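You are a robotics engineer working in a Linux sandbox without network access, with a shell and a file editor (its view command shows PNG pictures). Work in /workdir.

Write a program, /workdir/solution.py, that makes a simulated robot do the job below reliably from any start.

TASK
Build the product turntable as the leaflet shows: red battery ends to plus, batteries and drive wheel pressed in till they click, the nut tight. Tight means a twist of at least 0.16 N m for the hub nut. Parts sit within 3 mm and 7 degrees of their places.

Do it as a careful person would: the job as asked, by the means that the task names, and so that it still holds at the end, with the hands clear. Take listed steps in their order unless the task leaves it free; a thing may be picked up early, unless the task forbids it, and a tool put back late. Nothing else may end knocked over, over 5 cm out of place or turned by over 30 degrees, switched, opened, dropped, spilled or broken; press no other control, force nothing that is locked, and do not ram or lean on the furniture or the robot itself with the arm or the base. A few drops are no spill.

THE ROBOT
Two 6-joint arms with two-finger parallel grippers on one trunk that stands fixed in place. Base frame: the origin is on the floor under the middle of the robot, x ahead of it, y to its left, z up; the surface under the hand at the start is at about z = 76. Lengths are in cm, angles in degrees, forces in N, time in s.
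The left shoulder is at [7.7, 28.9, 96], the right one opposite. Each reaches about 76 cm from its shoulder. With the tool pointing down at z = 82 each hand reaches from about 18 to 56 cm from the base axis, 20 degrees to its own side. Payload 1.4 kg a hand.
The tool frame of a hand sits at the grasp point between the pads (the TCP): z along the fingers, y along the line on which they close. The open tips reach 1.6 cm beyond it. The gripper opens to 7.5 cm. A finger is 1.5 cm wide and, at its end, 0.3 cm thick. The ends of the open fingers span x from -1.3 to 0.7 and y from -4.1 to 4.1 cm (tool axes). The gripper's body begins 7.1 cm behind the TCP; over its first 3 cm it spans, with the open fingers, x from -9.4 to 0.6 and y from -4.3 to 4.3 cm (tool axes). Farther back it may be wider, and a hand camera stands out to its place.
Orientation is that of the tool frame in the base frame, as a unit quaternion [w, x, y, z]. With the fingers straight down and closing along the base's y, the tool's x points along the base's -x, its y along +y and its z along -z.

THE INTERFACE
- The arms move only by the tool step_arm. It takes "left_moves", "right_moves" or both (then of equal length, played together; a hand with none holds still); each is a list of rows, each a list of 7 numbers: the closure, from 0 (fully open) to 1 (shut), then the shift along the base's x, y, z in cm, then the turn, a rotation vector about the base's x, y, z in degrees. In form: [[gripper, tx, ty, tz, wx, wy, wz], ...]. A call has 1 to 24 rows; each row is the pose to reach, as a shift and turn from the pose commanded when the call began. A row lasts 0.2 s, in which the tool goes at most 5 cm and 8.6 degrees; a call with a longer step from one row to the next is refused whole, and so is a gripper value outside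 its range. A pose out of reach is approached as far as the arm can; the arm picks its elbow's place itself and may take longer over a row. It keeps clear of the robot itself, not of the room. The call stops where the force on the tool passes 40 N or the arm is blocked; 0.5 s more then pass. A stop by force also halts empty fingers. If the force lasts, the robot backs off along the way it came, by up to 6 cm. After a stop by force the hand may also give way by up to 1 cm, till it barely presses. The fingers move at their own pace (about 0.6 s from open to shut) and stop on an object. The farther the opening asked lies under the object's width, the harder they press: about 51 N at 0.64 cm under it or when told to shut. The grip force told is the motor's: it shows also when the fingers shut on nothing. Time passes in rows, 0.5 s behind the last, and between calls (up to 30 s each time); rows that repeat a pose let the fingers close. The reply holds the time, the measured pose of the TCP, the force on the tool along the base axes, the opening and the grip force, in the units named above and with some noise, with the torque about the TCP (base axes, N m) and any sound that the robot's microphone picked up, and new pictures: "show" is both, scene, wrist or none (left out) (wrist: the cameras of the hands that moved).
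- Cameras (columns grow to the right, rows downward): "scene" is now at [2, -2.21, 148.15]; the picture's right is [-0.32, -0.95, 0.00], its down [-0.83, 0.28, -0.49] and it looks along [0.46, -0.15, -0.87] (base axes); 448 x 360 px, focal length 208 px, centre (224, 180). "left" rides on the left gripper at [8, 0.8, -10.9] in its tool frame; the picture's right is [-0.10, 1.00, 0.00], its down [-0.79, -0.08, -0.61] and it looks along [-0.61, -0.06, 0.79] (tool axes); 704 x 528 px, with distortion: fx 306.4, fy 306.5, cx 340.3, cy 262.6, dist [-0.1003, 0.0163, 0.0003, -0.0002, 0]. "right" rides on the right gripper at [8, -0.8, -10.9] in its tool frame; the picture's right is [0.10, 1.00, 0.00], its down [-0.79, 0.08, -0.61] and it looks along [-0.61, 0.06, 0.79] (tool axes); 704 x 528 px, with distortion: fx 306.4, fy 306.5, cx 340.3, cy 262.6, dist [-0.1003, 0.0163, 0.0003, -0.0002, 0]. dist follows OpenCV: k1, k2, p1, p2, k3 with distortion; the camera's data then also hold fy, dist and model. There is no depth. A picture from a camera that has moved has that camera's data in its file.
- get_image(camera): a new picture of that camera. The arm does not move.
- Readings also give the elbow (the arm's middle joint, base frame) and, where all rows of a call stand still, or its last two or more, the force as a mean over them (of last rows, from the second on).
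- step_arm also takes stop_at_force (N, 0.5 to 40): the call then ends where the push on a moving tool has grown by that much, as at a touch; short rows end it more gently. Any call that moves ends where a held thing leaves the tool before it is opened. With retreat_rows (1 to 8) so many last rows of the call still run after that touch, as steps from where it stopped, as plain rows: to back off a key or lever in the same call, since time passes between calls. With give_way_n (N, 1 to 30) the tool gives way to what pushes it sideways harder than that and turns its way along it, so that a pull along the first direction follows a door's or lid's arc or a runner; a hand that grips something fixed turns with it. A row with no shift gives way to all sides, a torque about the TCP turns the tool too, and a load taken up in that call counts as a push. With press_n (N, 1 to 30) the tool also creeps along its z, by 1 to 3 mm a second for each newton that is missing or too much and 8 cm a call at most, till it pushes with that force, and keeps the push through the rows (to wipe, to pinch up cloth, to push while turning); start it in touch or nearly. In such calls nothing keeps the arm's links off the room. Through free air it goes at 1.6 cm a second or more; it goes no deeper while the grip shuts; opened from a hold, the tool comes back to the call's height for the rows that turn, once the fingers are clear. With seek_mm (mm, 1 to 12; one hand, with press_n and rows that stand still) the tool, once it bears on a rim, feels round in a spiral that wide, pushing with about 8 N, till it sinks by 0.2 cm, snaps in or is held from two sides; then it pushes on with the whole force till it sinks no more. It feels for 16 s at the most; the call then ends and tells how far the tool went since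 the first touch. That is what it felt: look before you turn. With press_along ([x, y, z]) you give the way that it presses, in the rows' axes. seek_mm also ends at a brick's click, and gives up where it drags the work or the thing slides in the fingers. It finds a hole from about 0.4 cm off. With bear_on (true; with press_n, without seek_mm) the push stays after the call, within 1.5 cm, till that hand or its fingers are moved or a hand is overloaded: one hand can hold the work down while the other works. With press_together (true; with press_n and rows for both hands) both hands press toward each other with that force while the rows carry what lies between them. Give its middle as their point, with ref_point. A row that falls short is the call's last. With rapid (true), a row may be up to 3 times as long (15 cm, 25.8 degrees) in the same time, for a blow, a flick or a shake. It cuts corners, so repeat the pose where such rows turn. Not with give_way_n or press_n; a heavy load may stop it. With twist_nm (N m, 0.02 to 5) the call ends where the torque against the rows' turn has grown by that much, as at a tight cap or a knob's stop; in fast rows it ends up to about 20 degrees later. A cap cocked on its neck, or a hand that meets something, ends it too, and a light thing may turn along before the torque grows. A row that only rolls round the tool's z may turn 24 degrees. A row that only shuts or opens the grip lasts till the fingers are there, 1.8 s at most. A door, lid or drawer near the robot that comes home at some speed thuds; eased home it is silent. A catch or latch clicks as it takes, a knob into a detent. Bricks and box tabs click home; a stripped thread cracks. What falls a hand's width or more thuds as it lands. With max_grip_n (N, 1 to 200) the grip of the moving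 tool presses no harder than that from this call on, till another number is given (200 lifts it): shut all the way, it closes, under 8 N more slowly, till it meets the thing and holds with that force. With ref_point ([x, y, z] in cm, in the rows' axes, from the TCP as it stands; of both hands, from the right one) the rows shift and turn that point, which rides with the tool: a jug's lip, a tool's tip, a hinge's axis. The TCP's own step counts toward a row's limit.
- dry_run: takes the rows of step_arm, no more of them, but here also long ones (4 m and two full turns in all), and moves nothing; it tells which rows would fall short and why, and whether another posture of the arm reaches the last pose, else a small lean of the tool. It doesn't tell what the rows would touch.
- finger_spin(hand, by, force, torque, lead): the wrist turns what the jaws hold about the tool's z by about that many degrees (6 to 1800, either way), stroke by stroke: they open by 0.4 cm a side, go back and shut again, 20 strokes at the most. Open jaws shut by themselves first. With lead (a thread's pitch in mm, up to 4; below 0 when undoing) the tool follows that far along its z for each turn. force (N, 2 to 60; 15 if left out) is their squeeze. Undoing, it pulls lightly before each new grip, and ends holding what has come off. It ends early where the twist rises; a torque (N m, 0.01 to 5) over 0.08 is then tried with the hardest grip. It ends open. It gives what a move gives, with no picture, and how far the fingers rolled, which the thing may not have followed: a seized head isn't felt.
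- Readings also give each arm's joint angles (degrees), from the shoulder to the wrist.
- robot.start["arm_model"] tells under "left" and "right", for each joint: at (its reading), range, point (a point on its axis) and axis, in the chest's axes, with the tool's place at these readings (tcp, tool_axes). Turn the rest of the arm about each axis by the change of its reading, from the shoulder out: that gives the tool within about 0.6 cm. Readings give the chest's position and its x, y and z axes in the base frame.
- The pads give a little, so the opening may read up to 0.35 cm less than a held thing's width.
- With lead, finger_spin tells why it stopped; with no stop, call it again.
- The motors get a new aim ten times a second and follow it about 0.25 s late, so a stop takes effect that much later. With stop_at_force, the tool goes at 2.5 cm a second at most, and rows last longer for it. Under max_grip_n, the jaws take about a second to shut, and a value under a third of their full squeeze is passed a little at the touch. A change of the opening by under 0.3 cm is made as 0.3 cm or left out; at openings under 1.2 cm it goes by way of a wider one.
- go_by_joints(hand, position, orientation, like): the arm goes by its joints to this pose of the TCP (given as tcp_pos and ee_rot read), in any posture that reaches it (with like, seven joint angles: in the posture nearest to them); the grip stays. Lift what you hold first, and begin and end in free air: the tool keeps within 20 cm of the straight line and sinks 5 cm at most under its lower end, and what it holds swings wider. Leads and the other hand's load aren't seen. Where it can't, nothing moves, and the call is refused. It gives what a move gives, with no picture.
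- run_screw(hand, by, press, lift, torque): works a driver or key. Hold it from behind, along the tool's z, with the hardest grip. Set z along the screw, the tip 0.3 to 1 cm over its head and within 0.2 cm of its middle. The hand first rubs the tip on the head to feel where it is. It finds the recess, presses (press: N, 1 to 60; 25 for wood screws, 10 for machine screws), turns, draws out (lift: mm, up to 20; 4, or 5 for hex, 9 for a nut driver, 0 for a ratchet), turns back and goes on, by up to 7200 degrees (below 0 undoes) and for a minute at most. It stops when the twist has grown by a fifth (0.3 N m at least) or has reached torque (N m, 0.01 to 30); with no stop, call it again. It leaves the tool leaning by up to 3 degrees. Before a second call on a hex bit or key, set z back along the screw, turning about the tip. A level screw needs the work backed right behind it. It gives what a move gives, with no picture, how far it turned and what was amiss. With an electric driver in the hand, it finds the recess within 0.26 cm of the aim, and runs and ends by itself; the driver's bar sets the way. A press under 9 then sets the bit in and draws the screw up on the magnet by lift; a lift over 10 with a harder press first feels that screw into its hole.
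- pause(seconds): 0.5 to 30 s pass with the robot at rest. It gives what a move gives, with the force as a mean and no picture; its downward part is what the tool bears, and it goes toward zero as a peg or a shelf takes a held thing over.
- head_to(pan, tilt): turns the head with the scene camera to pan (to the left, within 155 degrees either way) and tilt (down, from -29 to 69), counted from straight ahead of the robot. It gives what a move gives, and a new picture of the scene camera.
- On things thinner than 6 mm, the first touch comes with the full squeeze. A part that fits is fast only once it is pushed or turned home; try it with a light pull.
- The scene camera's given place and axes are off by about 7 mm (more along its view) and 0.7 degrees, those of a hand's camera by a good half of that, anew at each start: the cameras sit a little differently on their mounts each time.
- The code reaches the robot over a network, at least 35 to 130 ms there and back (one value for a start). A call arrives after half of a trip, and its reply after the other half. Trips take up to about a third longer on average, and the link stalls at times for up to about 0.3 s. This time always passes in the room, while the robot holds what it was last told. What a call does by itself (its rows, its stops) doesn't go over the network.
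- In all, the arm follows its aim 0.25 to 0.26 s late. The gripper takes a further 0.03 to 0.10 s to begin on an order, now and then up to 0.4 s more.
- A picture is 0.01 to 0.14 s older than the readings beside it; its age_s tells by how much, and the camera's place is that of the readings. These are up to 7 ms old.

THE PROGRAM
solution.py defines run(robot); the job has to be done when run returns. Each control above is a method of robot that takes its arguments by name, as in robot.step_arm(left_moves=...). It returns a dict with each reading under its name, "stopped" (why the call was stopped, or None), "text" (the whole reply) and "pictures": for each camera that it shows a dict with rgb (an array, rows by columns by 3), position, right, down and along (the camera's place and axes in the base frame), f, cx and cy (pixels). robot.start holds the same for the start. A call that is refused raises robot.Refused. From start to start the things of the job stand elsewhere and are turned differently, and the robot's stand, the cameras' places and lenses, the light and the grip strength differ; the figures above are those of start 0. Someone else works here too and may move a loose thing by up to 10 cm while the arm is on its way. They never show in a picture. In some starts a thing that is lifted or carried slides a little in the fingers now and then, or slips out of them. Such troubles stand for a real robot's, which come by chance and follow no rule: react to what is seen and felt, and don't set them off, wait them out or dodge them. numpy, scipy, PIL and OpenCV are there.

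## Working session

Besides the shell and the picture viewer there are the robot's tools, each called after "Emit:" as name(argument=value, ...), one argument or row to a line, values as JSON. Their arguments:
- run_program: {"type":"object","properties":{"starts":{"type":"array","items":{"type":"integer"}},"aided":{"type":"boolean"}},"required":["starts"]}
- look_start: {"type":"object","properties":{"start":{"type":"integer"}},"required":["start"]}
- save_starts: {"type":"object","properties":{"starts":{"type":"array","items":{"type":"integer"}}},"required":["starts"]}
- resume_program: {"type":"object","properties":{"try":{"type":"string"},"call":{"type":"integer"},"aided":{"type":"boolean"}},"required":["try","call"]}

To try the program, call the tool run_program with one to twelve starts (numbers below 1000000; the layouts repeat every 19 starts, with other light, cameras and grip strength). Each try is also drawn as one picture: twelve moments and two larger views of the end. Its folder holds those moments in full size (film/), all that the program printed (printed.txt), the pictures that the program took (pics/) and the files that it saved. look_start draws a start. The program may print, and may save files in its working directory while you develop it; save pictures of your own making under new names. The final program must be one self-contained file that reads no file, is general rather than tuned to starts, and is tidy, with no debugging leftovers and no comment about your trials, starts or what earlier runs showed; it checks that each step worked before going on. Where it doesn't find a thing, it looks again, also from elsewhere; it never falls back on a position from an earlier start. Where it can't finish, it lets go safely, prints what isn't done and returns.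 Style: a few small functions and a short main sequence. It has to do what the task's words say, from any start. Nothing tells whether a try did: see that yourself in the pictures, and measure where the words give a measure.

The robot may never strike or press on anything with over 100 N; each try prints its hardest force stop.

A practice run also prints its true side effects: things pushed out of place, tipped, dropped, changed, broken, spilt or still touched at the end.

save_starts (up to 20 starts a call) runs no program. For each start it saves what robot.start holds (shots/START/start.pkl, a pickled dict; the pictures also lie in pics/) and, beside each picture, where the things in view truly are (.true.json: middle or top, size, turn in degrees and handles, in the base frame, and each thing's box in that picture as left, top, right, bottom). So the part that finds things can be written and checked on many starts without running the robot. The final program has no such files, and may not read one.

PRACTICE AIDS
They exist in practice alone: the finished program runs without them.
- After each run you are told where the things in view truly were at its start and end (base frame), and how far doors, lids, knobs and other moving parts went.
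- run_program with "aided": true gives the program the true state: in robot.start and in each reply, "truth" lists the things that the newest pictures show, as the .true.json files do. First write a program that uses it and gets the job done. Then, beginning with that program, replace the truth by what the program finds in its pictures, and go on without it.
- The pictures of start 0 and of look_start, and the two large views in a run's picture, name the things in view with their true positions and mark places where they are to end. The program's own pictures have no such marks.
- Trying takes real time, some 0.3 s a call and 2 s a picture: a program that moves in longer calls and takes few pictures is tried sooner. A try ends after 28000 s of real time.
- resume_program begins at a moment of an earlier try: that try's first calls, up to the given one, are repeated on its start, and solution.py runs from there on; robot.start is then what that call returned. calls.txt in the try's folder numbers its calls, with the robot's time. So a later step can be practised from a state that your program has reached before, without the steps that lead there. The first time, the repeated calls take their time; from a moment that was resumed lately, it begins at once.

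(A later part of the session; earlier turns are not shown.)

```bash
cd /workdir && cat src/d_models.py src/d_sorts.py
```

```text
# ---------------------------------------------------------------- the parts

# For each kind of face: how its edges stand out (None: they don't), and the tint that it passes by a threshold.
FACES = {"white": (WHITE, -YELLOW, -0.17), "steel": (ANY, -YELLOW, -0.19), "mirror": (ANY, -YELLOW, -0.5),
         "red": (RED, RED, 0.36), "yellow": (YELLOW, YELLOW, 0.46), "gold": (GOLD, YELLOW, 0.42), "teal": (TEAL, -RED, 0.06),
         "brass": (-RED, -RED, -0.55), "dot": (-YELLOW, ANY, -1), "hole": (DARK, ANY, -1), "bore": (ANY, ANY, -1),
         "plain": (ANY, ANY, -1), "unseen": (None, ANY, -1)}


class Shape:
    """A solid of revolution about z. Its profile runs from the bottom to the top as (radius, height, the face that follows)."""

    def __init__(self, key_face, *profile):
        self.key_face = key_face
        self.profile = np.array([p[:2] for p in profile], float)
        self.faces = [p[2] for p in profile[:-1]]
        self.ways = unit(np.diff(self.profile, axis=0))
        self.radius, self.bottom, self.top = self.profile[:, 0].max(), self.profile[0, 1], self.profile[-1, 1]
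        self.solids = [drum(a[0] - 0.03, a[1], b[1]) for a, b in zip(self.profile, self.profile[1:]) if a[0] == b[0]]
        self.points = np.vstack([ring(r, z, 0.9) for r, z in self.profile if r > 0])

    def among(self, solids):
        """The same shape, partly hidden by these solids."""
        shape = copy(self)
        shape.solids = self.solids + solids
        return shape

    def resting_height(self, axis):
        """How far the shape's lowest point lies under its middle when its z points this way."""
        return (self.profile @ [norm(axis[:2]), -axis[2]]).max()

    def edges(self, eye):
        found = [e for i in range(len(self.faces)) for e in self._outline(i, eye)]
        found = np.vstack(found + [e for i in range(1, len(self.faces)) for e in self._circle(i, eye)])
        return found[~occluded(found[:, :3], eye, self.solids)]

    def _facing(self, i, points, eye):
        return ((unit(points * [1, 1, 0]) * self.ways[i, 1] - Z * self.ways[i, 0]) * unit(eye - points)).sum(1)

    def _circle(self, i, eye):
        points = ring(*self.profile[i], 0.2)
        out = unit(points * [1, 1, 0])
        back, on = (out * r + Z * z for r, z in (-self.ways[i - 1], self.ways[i]))
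        before, after = self._facing(i - 1, points, eye), self._facing(i, points, eye)
        below, above = (FACES[face][0] for face in self.faces[i - 1:i + 1])
        cases = [((before > 0) & (after <= 0), back, below), ((after > 0) & (before <= 0), on, above)]
        if self.faces[i - 1] != self.faces[i] and below is not None and above is not None:
            cases.append(((before > 0.15) & (after > 0.15), on, (above - below) / max(1, norm(above - below))))
        return [edge(points, np.cross(Z, out), way, colour)[seen] for seen, way, colour in cases if colour is not None]

    def _outline(self, i, eye):
        (r0, z0), (r1, z1), (dr, dz), colour = self.profile[i], self.profile[i + 1], self.ways[i], FACES[self.faces[i]][0]
        cosine = (r0 + dr * (eye[2] - z0) / max(dz, 1e-6)) / max(norm(eye[:2]), 1e-6)
        if colour is None or z1 - z0 < 0.25 or abs(cosine) > 0.98:
            return []
        sides = [heading(np.degrees(np.arctan2(eye[1], eye[0]) + s * np.arccos(cosine))) for s in (1, -1)]
        return [line_edge(out * r0 + Z * z0, out * r1 + Z * z1, Z * dr - out * dz, colour, 0.16) for out in sides]

    def likeness(self, view, T):
        """From 0 to 1: how well the picture's colours suit the shape at T, and how much of it shows."""
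        eye, passed, shown = apply(inv(T), view.T[:3, 3]), {}, []
        for i, face in enumerate(self.faces):
            a, b = self.profile[i:i + 2]
            if norm(b - a) > 0.3:
                points = np.vstack([ring(*(a + (b - a) * share), 0.3) for share in (0.3, 0.7)])
                uv = view.project(apply(T, points[(self._facing(i, points, eye) > 0.25) & ~occluded(points, eye, self.solids)]))
                shown += list(view.shows(uv))
                colours, (_, tint, least) = view.sample(uv[view.shows(uv)]), FACES[face]
                faded = least * np.clip((colours.mean(1) / 70) ** 2, 0.4, 1)
                passed.setdefault(face, []).extend(np.log(colours + 15) @ tint > np.minimum(least, faded))
        shares = [np.mean(p) / 0.75 for p in passed.values() if len(p) > 5]
        return min(shares + [1, len(passed[self.key_face]) / 8]) * min(1, np.sum(shown) / (0.75 * len(shown) + 1))


BATTERY = Shape("red", (0, -2.5, "plain"), (0.5, -2.5, "white"), (0.7, -2.48, "white"), (0.7, 1.0, "red"), (0.7, 2.38, "red"),
                (0.5, 2.4, "unseen"), (0, 2.4))
MOTOR = Shape("gold", (0, -1.05, "unseen"), (1.24, -1.05, "mirror"), (1.24, 0.2, "gold"), (1.24, 0.93, "steel"), (1.18, 1.03, "steel"),
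              (0.19, 1.03, "plain"), (0.19, 2.1, "plain"), (0, 2.25))
WHEEL = Shape("red", (0, -0.55, "brass"), (0.65, -0.55, "red"), (1.08, -0.55, "red"), (1.35, -0.28, "red"), (1.35, 0.28, "red"),
              (1.08, 0.55, "red"), (0.65, 0.55, "brass"), (0, 0.55))
ROLLER = Shape("yellow", (0, -0.9, "dot"), (0.3, -0.9, "yellow"), (0.88, -0.9, "yellow"), (1, -0.78, "yellow"), (1, 0.78, "yellow"),
               (0.88, 0.9, "yellow"), (0.3, 0.9, "dot"), (0, 0.9))
PLATTER = Shape("white", (0, -1.45, "unseen"), (4.6, -1.45, "unseen"), (4.6, -0.43, "unseen"), (8.5, -0.43, "white"), (8.5, -0.03, "white"),
                (2.2, -0.03, "plain"), (2.2, 1.45, "plain"), (1.2, 1.45, "unseen"), (0.8, 1.45, "white"), (0.63, 1.45, "hole"), (0, 1.45))
NUT = Shape("steel", (0, -0.75, "hole"), (0.43, -0.75, "steel"), (1.43, -0.75, "unseen"), (1.47, 0.6, "plain"), (1.44, 0.64, "unseen"),
            (1.3, 0.75, "steel"), (0.43, 0.75, "bore"), (0, 0.75))
PLINTH = Shape("teal", (0, -2.15, "teal"), (2.7, -2.15, "teal"), (2.7, 2.08, "teal"), (2.63, 2.15, "teal"), (0, 2.15))

BAYS = [pose([-1.2, y, 0]) for y in (2.71, -2.71)]
POCKETS = [pose(heading(turn) * 6.01, rot(Z * turn)) for turn in (61.9, 180, -61.9)]
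MOTOR_RING = X * 5.98


class Product:
    """The turntable's base with the parts fitted to it so far. Its x points the way of the batteries' plus ends."""

    def __init__(self):
        self.pose, self.fitted = None, []
        self.solids = [drum(0.6, 0, 6.3), drum(0.42, 0, 7.7), drum(1.6, 0, 1.65, pose(MOTOR_RING))]
        edges = [circle_edge(Z * 2, 8.5, DARK, 0.36), circle_edge(Z * 2, 8.11, DARK, 0.36), circle_edge(Z * 7.9, 0.3, ANY),
                 circle_edge(MOTOR_RING + Z * 1.69, 1.27, DARK), circle_edge(MOTOR_RING + Z * 1.69, 1.6, LIGHT)]
        self.outer_rim = len(edges[0])
        blocks = [(T, 2.59, 2.92, -0.61, 0.61, 2.41) for T in BAYS]
        blocks += [(T, 1.49, 2.11, *y, 1.96) for T in BAYS for y in ((0.75, 1.06), (-1.06, -0.75))]
        blocks += [block for T in POCKETS for block in ((T, -1.32, 1.32, 1.11, 1.37, 3.52), (T, 1.05, 1.32, -1.11, 1.11, 2.93))]
        for T, *sizes, top in blocks:
            for side in (T, T @ turned(Z * 180)):
                self.solids.append(box(*sizes, 0, top, side))
                edges.append(placed(side, rectangle_edge(*sizes, top, LIGHT)))
        for T in BAYS:
            edges += [placed(T, rectangle_edge(-2.3, 0.72, -0.56, 0.56, 1.25, WHITE)), placed(T, rectangle_edge(0.72, 2.3, -0.51, 0.51, 1.25, RED))]
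        self.solids += [box(-1.32, 1.32, -1.37, 1.37, 0, 2.5, T) for T in POCKETS]
        self.bare_edges = np.vstack(edges)
        self.bare_points = np.vstack([self.bare_edges[::2, :3]] + [ring(0.6, z, 1) for z in np.arange(2, 8.5, 0.98)])

    def edges(self, eye):
        found, solids = self.bare_edges, self.solids + [s for shape, T in self.fitted for s in solids_at(T, shape.solids)]
        near_rim = (np.arange(len(found)) < self.outer_rim) & (((eye - found[:, :3]) * found[:, 6:9]).sum(1) < 0)
        found = np.vstack([found[~near_rim]] + [placed(T, shape.edges(apply(inv(T), eye))) for shape, T in self.fitted if shape is PLATTER])
        return found[~occluded(found[:, :3], eye, solids)]

    def covered(self):
        return any(shape is PLATTER for shape, _ in self.fitted)

    def points(self):
        return apply(self.pose, np.vstack([self.bare_points] + [apply(T, shape.points) for shape, T in self.fitted]))


# ---------------------------------------------------------------- how each kind of part is found, held and fitted

# The patch of colour by which a part is first noticed: where it lies along the part's axis and over the table, and how far off it may lead.
Mark = namedtuple("Mark", "colour radius offset height slide least candidates")
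Grip = namedtuple("Grip", "T width side cost")
# postures: the ways that its axis may point as it lies about. rests: those in which it may be let go; from a leaning one it tips over.
Kind = namedtuple("Kind", "name shape mark postures grips rests reversible squeeze", defaults=[200])
# hover: from how high the part goes straight down. entered: held up lower than this, it has found its way in.
Seat = namedtuple("Seat", "kind T hover entered clicks", defaults=[False])
UPRIGHT, HEAD_FIRST, FOOT_FIRST, BY_ENDS = np.eye(4), turned(Y * 90), turned(Y * -90), turned(X * 90)


def grips(side, width, depth, leans, shifts=(0,), cost=0):
    """Tool poses in a part's axes that come from one side, with the fingertips' lowest corner depth beyond the part's middle."""
    found = []
    for lean in sorted({sign * lean for lean in leans for sign in (1, -1)}):
        R, sign = rot(Y * lean) @ DOWN, -1 if lean > 0 else 1
        corner = X * sign * -max(0.3, TIP_HALF - abs(lean) / 60) - Z * depth
        for shift in shifts:
            found.append(Grip(side @ pose(corner + X * shift - R @ [sign * TIP_HALF, 0, TIP], R), width, side, cost + abs(shift)))
    return found


def flat(step, circle=360):
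    return [heading(turn) for turn in range(0, circle, step)]


def leaning(degrees, step):
    return [rot(Z * turn) @ rot(Y * degrees) @ Z for turn in range(0, 360, step)]


BATTERIES = Kind("battery", BATTERY, Mark(RED, 0.7, 1.7, 0.7, 0.5, 0.08, 6), flat(15),
                 [g for side in (HEAD_FIRST, FOOT_FIRST) for g in grips(side, 1.4, 0.42, (0, 10, 20, 30), (0, 0.4, -0.4))]
                 + grips(BY_ENDS, 5.0, 0.45, (0,), cost=2), flat(30), False)
MOTORS = Kind("motor", MOTOR, Mark(GOLD, 0.6, 0.55, 1.2, 1.4, 0.08, 8), [Z] + leaning(28, 60) + flat(24),
              grips(UPRIGHT, 2.5, -0.15, (0, 12, 24, 35)) + grips(UPRIGHT, 2.5, 0.4, (0, 12, 24, 35))
              + [g for side in (HEAD_FIRST, FOOT_FIRST) for g in grips(side, 2.5, 0.6, (0, 12, 24, 35))],
              [Z] + leaning(20, 45) + flat(45), False)
WHEELS = Kind("drive wheel", WHEEL, Mark(RED, 1.4, 0, 0.55, 0.8, 0.06, 5), [Z], grips(UPRIGHT, 2.7, 0.3, (0, 8, 16, 24, 32)), [Z], True)
ROLLERS = Kind("roller", ROLLER, Mark(YELLOW, 1.0, 0, 1.0, 0.5, 0.08, 7), [Z] + flat(20, 180),
               grips(BY_ENDS, 1.8, 0.25, (0,)) + grips(UPRIGHT, 2.0, 0.45, (0, 12, 24, 35), cost=1)
               + grips(HEAD_FIRST, 2.0, 0.55, (0, 12, 24, 35), cost=1), flat(30, 180) + leaning(70, 30), True)
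PLATTERS = Kind("platter", PLATTER, Mark(WHITE, 8.5, 0, 1.45, 4, 0.08, 2), [Z], grips(UPRIGHT, 4.4, -0.25, (0, 8, 16, 24, 32)), [Z], False)
NUTS = Kind("hub nut", NUT, Mark(DARK, 0.42, 0.75, 1.4, 0.8, 0.14, 14), [Z] + leaning(29, 60),
            grips(UPRIGHT, 2.95, 0.5, (0, 8, 16, 24, 32)), [Z], True)
PLINTHS = Kind("plinth", PLINTH, Mark(TEAL, 2.7, 0, 2.15, 2.5, 0.08, 3), [Z], grips(UPRIGHT, 5.4, 0, (0, 10, 20, 30, 40)), [Z], False, 15)
# The parts in the order in which they are told apart: the plainest to see first.
PARTS = [PLATTERS, PLINTHS, WHEELS, BATTERIES, BATTERIES, ROLLERS, ROLLERS, ROLLERS, MOTORS, NUTS]
# The leaflet's steps.
SEATS = [*(Seat(BATTERIES, bay @ pose(Z * 1.95, rot(Y * 90)), 1.7, 0.95, True) for bay in BAYS),
         Seat(MOTORS, pose(MOTOR_RING + Z * 1.8), 1.6, 0.45),
         Seat(WHEELS, pose(MOTOR_RING + Z * 3.7), 1.5, 0.5, True),
         *(Seat(ROLLERS, pocket @ pose(Z * 3.4, rot(Y * 90)), 1.6, 0.35) for pocket in POCKETS),
         Seat(PLATTERS, pose(Z * 4.9), 5.2, 0.6),
         Seat(NUTS, pose(Z * 8.0), 1.3, 0.35),
         Seat(PLINTHS, pose(Z * 7.02), 3.7, 0.7)]


class Part:
    def __init__(self, kind):
        self.kind, self.shape, self.pose = kind, kind.shape, None

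    def points(self):
        return apply(self.pose, self.shape.points)
```

```bash
cd /workdir && cat src/e_find.py src/f_arm.py
```

```text
# ---------------------------------------------------------------- finding things

Sighting = namedtuple("Sighting", "T quality view")


def from_above(view, centre, reach, z, step):
    """The picture laid out on the level z around a centre: points, log colours, and which of them show."""
    steps = np.arange(-reach, reach, step)
    points = np.stack([*np.meshgrid(centre[0] + steps, centre[1] + steps), np.full((len(steps),) * 2, z)], -1)
    local = apply(inv(view.T), points)
    uv = view.pixels(local)
    steep = np.minimum(local[..., 2], view.T[2, 3] - z) > 0.5 * norm(local, axis=2)
    return points, np.log(view.sample(uv) + 15), view.shows(uv) & steep


def spots(view, colour, radius, z, centre, reach, count):
    """The places on the level z where a patch of this colour and radius stands out most."""
    step = np.clip(radius / 4, 0.2, 0.6)
    points, colours, shown = from_above(view, centre, reach, z, step)
    size, shown = radius / step, shown.astype(np.float32)
    tint = (colours @ colour).astype(np.float32) * shown
    near, far = (cv2.GaussianBlur(tint, (0, 0), s * size) / (cv2.GaussianBlur(shown, (0, 0), s * size) + 1e-4) for s in (0.6, 1.3))
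    strength = (near - far) * shown
    peaks = (strength == cv2.dilate(strength, np.ones((int(2 * size) + 3,) * 2))) & (strength > 0.04)
    order = np.argsort(-strength[peaks])[:count]
    return points[peaks][order], strength[peaks][order]


def ranked(view, model, guesses, reach):
    """The guesses, each slid over the picture by up to reach cm to where it suits best; the most promising first."""
    scored = []
    for T in guesses:
        pixels = reach * view.f[0] / norm(T[:3, 3] - view.T[:3, 3])
        shift, score = best_shift(view, T, model(apply(inv(T), view.T[:3, 3])), 2 * round(pixels / 2 + 0.5))
        scored.append((score, slid(view, T, shift)))
    return [T for score, T in sorted(scored, key=lambda entry: -entry[0]) if score > 0.2]


def best_of(fits):
    return max(fits, key=lambda fit: fit[1], default=(None, 0.0))


def fit_part(views, shape, T, slack, **options):
    T, quality = fit_pose(views, shape.edges, T, slack, **options)
    return T, quality * max(shape.likeness(view, T) for view in views)


def sightings(view, kind, centre, reach, level):
    """What looks like this kind of part near a centre, lying about on that level."""
    shape, mark, found = kind.shape, kind.mark, []
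    places, strengths = spots(view, mark.colour, mark.radius, level + mark.height, centre, reach, mark.candidates)
    for place in [*places[strengths > mark.least], np.r_[centre[:2], level + mark.height]]:
        ray = unit(place - view.T[:3, 3])
        marks = [place + ray * (level + shape.resting_height(axis) + mark.offset * axis[2] - place[2]) / ray[2] for axis in kind.postures]
        guesses = ranked(view, shape.edges, [along(p - mark.offset * axis, axis) for p, axis in zip(marks, kind.postures)], mark.slide)
        found.append(best_of(fit_part([view], shape, T, [0.3, 0.3, 0.3, 6, 6, 6], reaches=(4, 3, 2))
                             for T in guesses[:3] if shape.likeness(view, T) > 0.3))
    return [Sighting(T, quality, view) for T, quality in found if quality > 0.25]


def firmness(sighting):
    """A sighting fixes a place well across its ray and poorly along it."""
    ray = unit((sighting.T - sighting.view.T)[:3, 3])
    return np.eye(3) - 0.7 * np.outer(ray, ray)


def off_ray(sighting, point):
    return norm(firmness(sighting) @ (sighting.T[:3, 3] - point))


def agreed(sighting, others, shape):
    """How well the other sightings bear this one out, and its pose moved to where their rays meet."""
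    point = sighting.T[:3, 3]
    for _ in range(2):
        near = sorted((s for s in others if s is sighting or off_ray(s, point) < 0.9 + shape.radius / 4), key=lambda s: -s.quality)
        weights = [firmness(s) @ firmness(s) * s.quality ** 2 for s in near]
        point = np.linalg.solve(sum(weights), sum(W @ s.T[:3, 3] for W, s in zip(weights, near)))
    return sum(s.quality for s in near[:3]) + sighting.quality, pose(point, sighting.T[:3, :3])


def fused(seen, shape):
    """One pose for sightings of a part, and its quality. Each view is turned by what it takes for its ray to meet the others."""
    point = agreed(seen[0], seen, shape)[1][:3, 3]
    for sighting in seen:
        eye = sighting.view.T[:3, 3]
        sighting.view.T = pose(eye, swing(sighting.T[:3, 3] - eye, point - eye) @ sighting.view.T[:3, :3])
    return best_of(fit_part([s.view for s in seen], shape, pose(point, T[:3, :3]), [0.3, 0.3, 0.3, 8, 8, 8], reaches=(4, 3, 2, 2)) for T, _, _ in seen)


def base_spots(view, product, centre, reach):
    """The places of discs of the product's size and colour that stand out from what lies all around them, the clearest first."""
    scored, (colour, height) = [], (WHITE, 4.9) if product.covered() else (DARK, 1.5)
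    for point in spots(view, colour, 8.5, LEVEL + height, centre, reach, 6)[0]:
        inside, outside = (view.project(point + np.vstack([ring(r, 0, 1) for r in radii])) for radii in ((3, 5, 7), (11.5,)))
        inside, outside = (np.log(view.sample(uv[view.shows(uv)]) + 15) @ colour for uv in (inside, outside))
        if min(len(inside), len(outside)) > 20 and abs(point - centre)[:2].max() < reach - 1:
            scored.append((np.median(inside) - np.percentile(outside, 75), point - Z * height))
    return [point for score, point in sorted(scored, key=lambda entry: -entry[0]) if score > 0.15]


def find_base(view, product, guesses, reach):
    """The base's pose in a hand camera's picture, and the quality of that fit."""
    guesses = [moved(T, (T - view.T)[:3, 3] * farther) for T in guesses for farther in (0, 0.05, -0.05)]
    fit = None, 0.0
    for T in ranked(view, product.edges, guesses, reach)[:4]:
        if fit[1] < 0.7:
            T, quality = fit_pose([view], product.edges, T, [2, 2, 2, 6, 6, 6], (6, 6, 4, 3, 2, 2))
            shown = in_picture(view, T, product.edges(apply(inv(T), view.T[:3, 3])))[2].mean()
            fit = best_of([fit, (T, quality * min(1, shown / 0.45))])
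    return fit


def search_base(view, product, centre, reach):
    places = base_spots(view, product, centre, reach)[:2]
    return find_base(view, product, [pose(place, rot(Z * turn)) for place in places for turn in range(0, 360, 8)], 1.8)


def bare_board(views, centre):
    """Points of the work board around the base, and how far the board is bare around each."""
    layers = [from_above(view, centre, 24, LEVEL, 0.4) for view in views]
    points, colours = layers[0][0], np.ma.median(np.ma.array([c for _, c, _ in layers], mask=[np.dstack([~s] * 3) for _, _, s in layers]), 0).filled(0)
    board = np.median(colours[abs(norm(points - centre, axis=2) - 11) < 1], 0)
    alike = (norm(colours - board, axis=2) < 0.3) & (abs((colours - board) @ [1, 0, -1]) < 0.12)
    room = cv2.distanceTransform(np.pad(alike, 1).astype(np.uint8), cv2.DIST_L2, 5)[1:-1, 1:-1] * 0.4
    return points[room > 1.5], room[room > 1.5]


# ---------------------------------------------------------------- moving an arm

# A joint's command has to lead it by so many times the way that it is to go, and by so many degrees at the most.
DRAG, FRICTION = np.array([0.7, 2.5, 0.7, 0.8, 2, 0.9]), np.array([0.22, 0.85, 0.55, 0.45, 0.42, 0.33])
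HELD_UP = 0.8  # a tool that stays so many cm short of its aim has met something
FREE_AIR = LEVEL + 11
NOTHING = np.zeros((0, 3))
LEANS = sorted(range(-50, 51), key=abs)


class Trouble(Exception):
    """A step did not work."""


class Arm:
    """One arm. Its poses are true ones: what the motors read, corrected by the arm's calibration."""

    def __init__(self, robot, side):
        self.robot, self.side, self.chain = robot, side, Chain(robot.start, side)
        self.sign = 1 if side == "left" else -1
        self.errors, self.sag, self.gains = np.zeros(9), np.zeros(6), np.ones(3)
        self.closure, self.load, self.other, self.seen, self.heard = 0.0, NOTHING, None, [], ""
        self.column = np.vstack([ring(8, z, 2.5) for z in range(78, 112, 3)]) + self.chain.foot * [1, 1, 0]
        self.note(robot.start)
        self.aim = self.chain.inverse(self.read)
        self.mount = inv(self.read) @ View(robot.start["pictures"][side]).T

    def note(self, reply):
        w, *xyz = reply[self.side + "_ee_rot"]
        self.read = pose(reply[self.side + "_tcp_pos"], Rotation.from_quat([*xyz, w]).as_matrix())
        self.force, self.moment, self.width = (np.array(reply[self.side + name]) for name in ("_ft_force", "_moment", "_width"))

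    def true(self, q, errors=None):
        errors = self.errors if errors is None else errors
        return moved(self.chain.forward(q + errors[:6]), errors[6:])

    def joints(self, T):
        return self.chain.inverse(moved(T, -self.errors[6:])) - self.errors[:6]

    @property
    def q(self):
        return self.chain.inverse(self.read)

    @property
    def pose(self):
        return self.true(self.q)

    def step(self, path, **options):
        """One call that leads the command through these joint angles."""
        start, poses = self.chain.forward(self.aim), [self.chain.forward(q) for q in path]
        rows = [[self.closure, *(T - start)[:3, 3].tolist(), *rotvec(T @ inv(start)).tolist()] for T in poses]
        try:
            reply = self.robot.step_arm(**{self.side + "_moves": rows}, **options)
        except self.robot.Refused as refusal:
            raise Trouble(f"a move of the {self.side} arm was refused: {refusal}") from None
        self.note(reply)
        self.aim, self.heard = path[-1], self.heard + str(reply.get("heard") or "")
        if reply["stopped"] or "out of reach" in reply["text"]:
            self.aim = self.q + self.sag
            raise Trouble(f"the {self.side} arm was stopped: {reply['stopped'] or 'out of reach'}")

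    def follow(self, stops, pace):
        """Lead the command through these joint angles at no more than pace cm a row."""
        path = [self.aim]
        for q in stops:
            count = 1
            while True:
                part = np.linspace(path[-1], q, count + 1)
                poses = [self.chain.forward(p) for p in part]
                size = max(max(norm(g[:3]) / pace, norm(g[3:]) / 8) for g in map(gap, poses, poses[1:]))
                if size <= 1:
                    break
                count = max(count + 1, int(count * size))
            path += list(part[1:])
        for first in range(1, len(path), 24):
            self.step(path[first:first + 24])

    def within_limits(self, T):
        """Joint angles that bring the tool to T, leaning as little as the joints' limits allow."""
        across = unit(np.cross(Z, T[:3, 3] - self.chain.foot))
        q = self.joints(np.array([pose(T[:3, 3], rot(across * lean) @ T[:3, :3]) for lean in LEANS]))
        pitches = np.minimum(q - self.chain.limits[:, 0], self.chain.limits[:, 1] - q)[:, 1:4].min(1)
        return q[np.minimum(pitches, 3).argmax()].clip(*(self.chain.limits + [3, -3]).T)

    def glide(self, poses, pace=0.7, learn=0.0):
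        """Go through these poses, each joint's command leading by its sag and its friction. In free air, learn the sag from the miss.
        In touch, the soft arm presses with 4 to 10 N for each cm that a pose lies beyond it."""
        q, goals, path = self.q, [self.within_limits(T) for T in poses], []
        slack = self.aim - self.sag - q
        slack = np.where(slack * (goals[0] - q) > 0, slack.clip(-FRICTION, FRICTION), 0) * 0.6
        for goal in goals:
            slack, q = np.clip(slack + DRAG * (goal - q), -FRICTION, FRICTION), goal
            path.append(q + self.sag + slack)
        self.follow(path, pace)
        self.sag = np.clip(self.sag + learn * (q - self.q), -4, 4)

    def straight(self, goal, **options):
        """Go to a pose along a straight line."""
        start = self.pose
        step = gap(start, goal)
        self.glide([nudged(start, step * share) for share in np.linspace(0, 1, 2 + int(norm(step[:3]) / 0.6))[1:]], **options)

    def settle(self, T, tolerance):
        """Come to rest at T in free air. The joints stick, so it takes a few goes."""
        for attempt in range(8):
            self.glide([T], learn=0.3)
            miss = (self.pose - T)[:3, 3]
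            if norm(miss * [1, 1, 0.5]) < tolerance * (1 + attempt / 6):
                return
            if attempt > 1 and norm(miss) > HELD_UP:
                raise Trouble(f"the {self.side} arm doesn't get to its aim")

    def sink(self, goal, up, height, lowest=-1.3):
        """Go down toward a goal from a height over it until the tool is held up. Returns the height that is left."""
        while True:
            height -= 0.35
            self.glide([moved(goal, up * height)])
            left = (self.pose - goal)[:3, 3] @ up
            if left - height > HELD_UP or height < lowest:
                return left

    def press_till_click(self, up):
        start = self.pose
        for depth in np.arange(1.2, 6.5, 0.5):
            if "snap" not in self.heard and self.force @ up < 28:
                self.glide([moved(start, -up * depth)])
                log('press', depth, self.force, (self.pose - start)[:3, 3], self.heard)
        return "snap" in self.heard

    def relax(self):
        self.follow([self.q + self.sag], 0.7)

    def set_opening(self, width, **options):
        self.closure = closure_for(width)
        self.step([self.aim] * 2, **options)

    def lift_needed(self, T):
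        return max(0, FREE_AIR - apply(T, np.vstack([gripper_corners(self.width), self.load]))[:, 2].min())

    def travel(self, goal, opening=None):
        """Go to a pose by way of the free air above the work."""
        start = self.pose
        self.closure = self.closure if opening is None else closure_for(opening)
        rise, fall = ([moved(T, Z * z) for z in np.linspace(0, self.lift_needed(T), 1 + int(np.ceil(self.lift_needed(T) / 2.5)))] for T in (start, goal))
        across = [self.true(q) for q in np.linspace(self.within_limits(rise[-1]), self.within_limits(fall[-1]), 2 + int(norm(gap(start, goal)) / 25))]
        self.glide(rise[1:] + [moved(T, Z * self.lift_needed(T)) for T in across[1:-1]] + fall[::-1], pace=3, learn=0.8)

    def park(self):
        goal = pose([26, 45 * self.sign, 98], DOWN)
        if norm((self.pose - goal)[:3, 3]) > 4:
            self.travel(goal)

    def look(self):
        view = View(self.robot.get_image(camera=self.side)["pictures"][self.side], self.gains)
        view.arm, view.q, view.width = self, self.q, self.width
        return self.place_view(view)

    def place_view(self, view):
        """Give a view of this hand's camera its calibrated pose, and mask the gripper in it."""
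        tool = self.true(view.q)
        view.T, view.hidden[:] = tool @ self.mount, 0
        for side in (1, -1):
            for piece in ([FINGER_OUTSIDE[:6], FINGER_INSIDE[:4]], [FINGER_OUTSIDE[5:], FINGER_INSIDE[3:], FINGER_ROOT[1:]]):
                view.hide(apply(tool, finger_points(np.vstack(piece), view.width, side)))
        view.hide(apply(tool, block_corners(np.array([[-9.5, -6, -9], [1, 6, -5.4]]))))
        return view

    def costs(self, poses, obstacles, floor, width, opening, lift=0):
        """How awkward each pose is for this arm: leaning, near a joint's limit, or close to things. Infinite where it can't be taken."""
        lean = angle(poses[:, :3, 2], -Z)
        room = self.chain.room(self.joints(np.array([poses, moved(poses, Z * lift), moved(poses, -poses[:, :3, 2] * min(lift, 3))]))).min(0)
        cost = np.where((lean < 50) & (room > 4), (lean / 30) ** 2 + (np.maximum(14 - room, 0) / 8) ** 2, np.inf)
        usable = np.flatnonzero(np.isfinite(cost))
        if len(usable):
            R, p = poses[usable, :3, :3], poses[usable, :3, 3]
            corners = gripper_corners(opening)
            height = (R[:, 2] @ corners.T + p[:, 2:] - np.where(corners[:, 2] > 0, floor - 0.25, LEVEL + 1.2)).min(1)
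            obstacles = np.vstack([obstacles, self.column])
            near = obstacles[norm(obstacles - p.mean(0), axis=1) < 19 + norm(p - p.mean(0), axis=1).max()]
            local = ((near - p[:, None]) @ R).astype(np.float32)
            clearance = np.minimum(gripper_distance(local, width, opening).min(1, initial=9), height)
            cost[usable] += np.where(clearance > -0.15, (np.maximum(0.55 - clearance, 0) / 0.2) ** 2, np.inf)
        return cost

    def vantage(self, target, wish, distance, obstacles, floor):
        """The cost and pose of the best place from which the camera sees a target over the fingertips, looking about along wish."""
        turns = np.array([rot(Z * yaw) @ rot(Y * pitch) @ DOWN for yaw in range(-180, 180, 12) for pitch in (12, 0, -10, -20, -30, -40)])
        sight, reaches = turns @ unit([-0.36, 0, 1]), np.array([1, 1.2, 1.45, 1.75, 2.1])
        poses = np.array([pose(target - s * distance * r - R @ self.mount[:3, 3], R) for r in reaches for R, s in zip(turns, sight)])
        cost = self.costs(poses, obstacles + Z * 1.5, floor, OPEN, OPEN) + np.add.outer(8 * (reaches - 1), (angle(sight, wish) / 15) ** 2).ravel()
        return cost.min(), poses[cost.argmin()]
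```

```bash
cd /workdir && cat src/g_calibrate.py src/h_bench.py src/i_plan.py
```

```text
# ---------------------------------------------------------------- calibration

ERROR_SPREAD = np.array([1, 1, 1, 3, 1.5, 3, 0.15, 0.15, 0.15])
SIGHTING_SPREAD = np.array([0.08, 0.08, 0.08, 0.25, 0.25, 0.25])


def calibrate_camera(arm, views):
    """Find where the camera truly sits from the open fingers in its pictures."""
    outline = finger_edges(OPEN)
    for view in views:
        view.T, view.hidden[:] = arm.mount, 0
    guesses = [pose(T[:3, 3]) for view in views[:3] for T in ranked(view, lambda eye: outline, [np.eye(4)], 1.3)]
    T, quality = best_of(fit_pose(views, lambda eye: outline, T, [0.5] * 3 + [0.02] * 3, (8, 6, 4, 3, 2)) for T in guesses)
    if quality < 0.4:
        raise Trouble(f"the {arm.side} camera doesn't make out its fingers")
    arm.mount = inv(T) @ arm.mount


def calibrate_joints(arms):
    """Find the joints' offsets with which all that the arms have seen shows one level base. Returns that base's pose."""
    arms = [arm for arm in arms if arm.seen]
    q, T = arms[0].seen[0]
    first = arms[0].true(q) @ T
    first = pose([*first[:2, 3], LEVEL], rot(Z * np.degrees(np.arctan2(first[1, 0], first[0, 0]))))

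    def base(x):
        return nudged(first, [*x[:3], 0, 0, x[3]])

    def misfit(x):
        errors = x[4:].reshape(-1, 9)
        misses = [gap(base(x), arm.true(q, e) @ T) for arm, e in zip(arms, errors) for q, T in arm.seen]
        return np.r_[(misses / SIGHTING_SPREAD).ravel(), (errors / ERROR_SPREAD).ravel(), x[2] / 0.15]

    x = least_squares(misfit, np.r_[np.zeros(4), *(arm.errors for arm in arms)], loss="soft_l1", f_scale=2, max_nfev=30).x
    for arm, errors in zip(arms, x[4:].reshape(-1, 9)):
        arm.errors = errors
    return base(x)


def calibrate(arm, views, product, centre):
    """Calibrate an arm, its camera's place and its colours from views of the base."""
    calibrate_camera(arm, views)
    arm.seen, colours = [], {}
    for view in views + views:
        arm.place_view(view)
        if view not in colours:
            T, quality = (search_base(view, product, centre, 18) if product.pose is None
                          else find_base(view, product, [product.pose], 2 if arm.seen else 5))
            if quality > 0.6:
                arm.seen.append((view.q, inv(arm.true(view.q)) @ T))
                uv = view.project(apply(T, np.vstack([ring(r, 1.5, 0.3) for r in np.arange(1, 7.6, 0.5)])))
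                colours[view] = view.sample(uv[view.shows(uv)]).mean(0)
                product.pose = calibrate_joints([arm.other, arm])
    misses = [norm(gap(product.pose, arm.true(q) @ T)[:3]) for q, T in arm.seen]
    log('calibrated', arm.side, arm.errors, np.array(misses))
    if len(misses) < 2 or np.median(misses) > 0.5:
        raise Trouble(f"the {arm.side} camera doesn't see the base well enough")
    gains = 60 / np.median(list(colours.values()), axis=0)
    arm.gains = arm.gains * gains
    for view in views:
        view.smooth *= gains.astype(np.float32)


# ---------------------------------------------------------------- knowing where things are

# What a camera looks at, as an offset from a centre (mirrored for the right arm), and by how much it turns for it.
CLOSE_LOOKS = [((0, 0), 0), ((-2, 2), 55), ((-2, 2), -55)]
SURVEY = CLOSE_LOOKS + [((-9, 16), 0), ((5, 20), 0), ((15, 6), 0)]
WIDE_SURVEY = [((-12, 2), -30), ((-10, 20), 30), ((-4, 34), 0), ((12, 30), -30), ((6, 14), 30), ((20, 12), 0), ((18, -2), 30)]


def refit(view, shape, T, slide, slack, tilts=()):
    """The pose of a shape that lies within about slide cm of T in the picture, and the quality of that fit."""
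    guesses = [T] + ranked(view, shape.edges, [T] + [T @ turned(tilt) for tilt in tilts], slide)[:3]
    return best_of(fit_part([view], shape, guess, slack, prior=guess, reaches=(4, 3, 2, 2)) for guess in guesses)


class Bench:
    """The arms, the product, and the parts that still lie about."""

    def __init__(self, robot):
        self.robot, self.product, self.board = robot, Product(), None
        self.arms = left, right = Arm(robot, "left"), Arm(robot, "right")
        left.other, right.other = right, left
        self.loose = [Part(kind) for kind in PARTS]

    def obstacles(self, but=None):
        return np.vstack([self.product.points()] + [part.points() for part in self.loose if part is not but and part.pose is not None])

    def nearest_first(self, point):
        return sorted(self.arms, key=lambda arm: norm(arm.chain.foot - point))

    def look_at(self, arm, target, turn, distance, obstacles, floor):
        """A view of the target, from the arm's side or turned from there. None if the arm has no place to look from."""
        wish = rot(Z * turn) @ unit((target - arm.chain.foot) * [1, 1, 0]) * 0.5 - Z
        cost, T = arm.vantage(target, wish, distance, obstacles, floor)
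        if np.isfinite(cost):
            arm.other.park()
            with suppress(Trouble):
                arm.travel(T, OPEN)
            return arm.look()

    def look_around(self, arm, centre, looks):
        views = [self.look_at(arm, centre + [x, y * arm.sign, 1], turn, 27, NOTHING, FREE_AIR + 0.5) for (x, y), turn in looks]
        return [view for view in views if view]

    def set_up(self):
        """Spot the base with the head's camera and survey the bench around it."""
        for pan in (0, 20, -20):
            for arm in self.arms:
                arm.park()
            view = View(self.robot.head_to(pan=pan, tilt=55)["pictures"]["scene"])
            for centre in base_spots(view, self.product, np.array([48, 0, LEVEL]), 28)[:2]:
                try:
                    return self.survey(centre)
                except Trouble as trouble:
                    print(f"Looking again: {trouble}.")
        raise Trouble("the base wasn't found")

    def survey(self, centre):
        """Calibrate both arms on the base, and find the parts and the bare board."""
        self.product.pose, all_views = None, []
        for arm in self.arms:
            arm.errors, arm.seen = np.zeros(9), []
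        for arm in self.nearest_first(centre):
            views = self.look_around(arm, centre, SURVEY)
            calibrate(arm, views, self.product, centre)
            all_views += views
        views, centre = [view.arm.place_view(view) for view in all_views], self.product.pose[:3, 3]
        self.find_parts(views, self.loose, centre, 42, LEVEL)
        self.board = bare_board(views, centre)

    def find_parts(self, views, parts, centre, reach, level):
        """Give each of these parts the free place at which the views agree best that one of its kind lies."""
        seen = {}
        for part in parts:
            part.pose = None
        for part in parts:
            kind = part.kind
            if kind.name not in seen:
                seen[kind.name] = [s for view in views for s in sightings(view, kind, centre, reach, level)]
            free = [s for s in seen[kind.name] if not self.is_known(s) and (level > LEVEL or not self.on_base(s.T))]
            support, T = max((agreed(s, free, kind.shape) for s in free), key=lambda entry: entry[0], default=(0, None))
            part.pose = T if support > 0.9 else None
            log('found', kind.name, round(support, 2), T is not None and T[:3, 3], T is not None and T[:3, 2])

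    def on_base(self, T):
        return norm((T - self.product.pose)[:2, 3]) < 7.5

    def is_known(self, sighting):
        """Whether a sighting falls on a part whose place is known already."""
        known = [(part.pose, part.shape.radius - 1) for part in self.loose if part.pose is not None]
        known += [(self.product.pose @ T, 0) for _, T in self.product.fitted]
        return any(off_ray(sighting, T[:3, 3]) < max(1.4, radius) for T, radius in known)

    def see_base(self, view):
        """Update the base's pose from a view. Returns whether it shows."""
        T, quality = find_base(view, self.product, [self.product.pose], 1.5)
        if quality < 0.5:
            T, quality = search_base(view, self.product, self.product.pose[:3, 3], 16)
        log('base', round(quality, 2), None if T is None else gap(self.product.pose, T))
        if quality >= 0.5:
            self.product.pose = T
        return quality >= 0.5

    def locate_base(self):
        centre = self.product.pose[:3, 3]
        for look in SURVEY:
            for arm in self.nearest_first(centre):
                if any(self.see_base(view) for view in self.look_around(arm, centre, [look])):
                    return
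        raise Trouble("the base wasn't found again")

    def inspect(self, part):
        """Look at a part closely from two sides. Returns whether it is there."""
        kind, target, seen = part.kind, part.pose[:3, 3], []
        level = min(target[2] - kind.shape.resting_height(part.pose[:3, 2]), LEVEL + (7.5 if self.on_base(part.pose) else 0.8))
        target = np.r_[target[:2], level + kind.shape.resting_height(part.pose[:3, 2])]
        for turn in (-45, 45, 0):
            view = len(seen) < 2 and self.look_at(self.nearest_first(target)[0], target, turn, 17 + 0.8 * kind.shape.radius, self.obstacles(), target[2] + 2)
            if view:
                found = [s for s in sightings(view, kind, target, 5 + kind.shape.radius, level) if off_ray(s, target) < 2.5]
                log('inspect', kind.name, [(s.T[:3, 3], s.T[:3, 2], round(s.quality, 2)) for s in found])
                seen += sorted(found, key=lambda s: off_ray(s, target) / 5 - s.quality)[:1]
        T, quality = fused(seen, kind.shape) if seen else (None, 0)
        log('fused', T is not None and T[:3, 3], T is not None and T[:3, 2], round(quality, 2), tr(kind.name, near=target))
        if quality > 0.35:
            part.pose = T
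        return quality > 0.35

    def locate(self, part):
        """Find a part's exact pose. If it isn't where it was, search around there, then all over the bench, then in the product."""
        if part.pose is not None and self.inspect(part):
            return
        base, top = self.product.pose[:3, 3], LEVEL + (4.9 if self.product.covered() else 1)
        last = base if part.pose is None else np.r_[part.pose[:2, 3], LEVEL]
        for centre, arms, looks, reach, level in ((last, 1, CLOSE_LOOKS, 18, LEVEL), (base, 2, WIDE_SURVEY, 48, LEVEL), (base, 2, CLOSE_LOOKS, 9, top)):
            views = [view for arm in self.nearest_first(centre)[:arms] for view in self.look_around(arm, centre, looks)]
            self.find_parts(views, [part], centre, reach, level)
            if part.pose is not None and self.inspect(part):
                return
        part.pose = None
        raise Trouble(f"the {part.kind.name} wasn't found")

    def resting_places(self, part):
        """A few places on the bare board, well apart, that have room for this part."""
        (points, room), places = self.board, []
        room = np.minimum(room, cKDTree(self.obstacles(part)[:, :2]).query(points[:, :2])[0] - 1)
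        score = np.where(room > norm(part.shape.profile, axis=1).max() + 0.7, np.minimum(room, 4.5) - 0.04 * norm(points[:, :2] - [35, 0], axis=1), -np.inf)
        while len(places) < 5 and np.isfinite(score.max(initial=-np.inf)):
            places.append(points[score.argmax()])
            score[norm(points - places[-1], axis=1) < 7] = -np.inf
        return places

    def add(self, part, T):
        self.loose.remove(part)
        self.product.fitted.append((part.shape, T))

    def shows_seated(self, view, shape, T):
        if not view or not self.see_base(view):
            return False
        seen, quality = refit(view, shape.among(solids_at(inv(T), self.product.solids)), self.product.pose @ T, 0.4, [0.15, 0.15, 0.15, 2, 2, 2])
        miss = gap(self.product.pose @ T, seen)
        log('confirm', round(quality, 2), (inv(self.product.pose) @ seen - T)[:3, 3], miss[3:], [rel_truth(k.name) for k in PARTS if k.shape is shape][0])
        return quality > 0.3 and norm(miss[:3]) < 0.55 and norm(miss[3:5]) < 10

    def confirm(self, arm, part, T):
        """Add a part to the product if it is seen at the pose T in the base, from where the hand is or from two other sides."""
        self.add(part, T)
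        target = apply(self.product.pose, T[:3, 3])
        for turn in (None, -50, 50):
            view = arm.look() if turn is None else self.look_at(arm, target, turn, 20, self.obstacles(), FREE_AIR - 2)
            if self.shows_seated(view, part.shape, T):
                return True
        self.product.fitted.pop()
        self.loose.append(part)
        return False


# ---------------------------------------------------------------- choosing arm and grip

ROOM, LEAST_ROOM = 1.2, 0.6  # how much wider than a part the fingers open to take it and to let it go
RELAY = 6  # the cost of setting a part down on the way
Holds = namedtuple("Holds", "costs poses")
Carry = namedtuple("Carry", "arm grip start end to_seat")
RANDOM = np.random.default_rng(0)


def alike(kind, T):
    """The poses in which a part looks as it does at T."""
    up = T[2, :3]
    T = T @ turned(Z * np.degrees(np.arctan2(up[1], up[0])))
    return np.array([T @ turned(X * flip) @ turned(Z * turn) for flip in (0, 180)[:1 + kind.reversible] for turn in range(0, 360, 10)])


def holds(arms, kind, T, obstacles, room, lift=3, shuffle=0):
    """For each arm and grip: the lowest cost of holding a part at T that way, and the part's pose for it. shuffle lets others get a turn."""
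    poses, floor = alike(kind, T), T[2, 3] - kind.shape.resting_height(T[:3, 2])
    costs = np.array([arm.costs(poses @ grip.T, obstacles, floor, grip.width, grip.width + room, lift) + grip.cost / 2
                      for arm in arms for grip in kind.grips])
    costs += shuffle * (RANDOM.random((len(costs), 1)) + np.cos(np.linspace(0, 4 * np.pi, len(poses)) + RANDOM.uniform(0, 7)) / 2)
    return Holds(costs.min(1), poses[costs.argmin(1)])


def easiest_part(bench, kind, shuffle):
    """The part of this kind that is easiest to take; first of all one that has been left in the base."""
    def cost(part):
        if part.pose is None:
            return np.inf
        return min(99, holds(bench.arms, kind, part.pose, bench.obstacles(part), ROOM, 3, shuffle).costs.min()) - 100 * bench.on_base(part.pose)

    return min((part for part in bench.loose if part.kind is kind), key=cost)


def relays(bench, part, fitting):
    """For each way of resting a part on the board: its holds as it is set down, and the cost from there to its seat."""
    kind, obstacles, setting, taking = part.kind, bench.obstacles(part), [], []
    for place in bench.resting_places(part):
        for axis in kind.rests:
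            settled = Z if axis[2] > 0.7 else unit(axis * [1, 1, 0])
            let_go, lying = (along(place + Z * kind.shape.resting_height(a), a) for a in (axis, settled))
            setting.append(holds(bench.arms, kind, let_go, obstacles, LEAST_ROOM))
            taking.append(holds(bench.arms, kind, lying, obstacles, ROOM).costs + RELAY + angle(axis, settled) / 15)
    direct = [(costs + fitting.costs).min() for costs in taking]
    return [(here, min(rest, *((costs + there.costs).min() + more for there, more in zip(setting, direct))))
            for here, costs, rest in zip(setting, taking, direct)]


def plan(bench, part, seat, shuffle):
    """The first carry on the easiest way of a part to its seat, which may lead over resting places."""
    kind, obstacles = part.kind, bench.obstacles(part)
    taking = holds(bench.arms, kind, part.pose, obstacles, ROOM, 3, shuffle)
    fitting = holds(bench.arms, kind, bench.product.pose @ seat.T, obstacles, LEAST_ROOM, seat.hover + 0.5, shuffle)
    ends = [(fitting, 0)]
    if (taking.costs + fitting.costs).min() > RELAY + 2:
        ends += relays(bench, part, fitting)
    costs = np.array([taking.costs + end.costs + rest for end, rest in ends])
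    if not np.isfinite(costs.min()):
        raise Trouble(f"no arm can take the {kind.name} to its place")
    to, way = np.unravel_index(costs.argmin(), costs.shape)
    arm, grip = divmod(way, len(kind.grips))
    log('plan', kind.name, 'to', to, bench.arms[arm].side, 'grip', grip, 'take %.1f end %.1f total %.1f direct %.1f' % (taking.costs[way], ends[to][0].costs[way], costs.min(), costs[0].min()), ends[to][0].poses[way][:3, 3], ends[to][0].poses[way][:3, 2])
    return Carry(bench.arms[arm], kind.grips[grip], taking.poses[way], ends[to][0].poses[way], to == 0)
```

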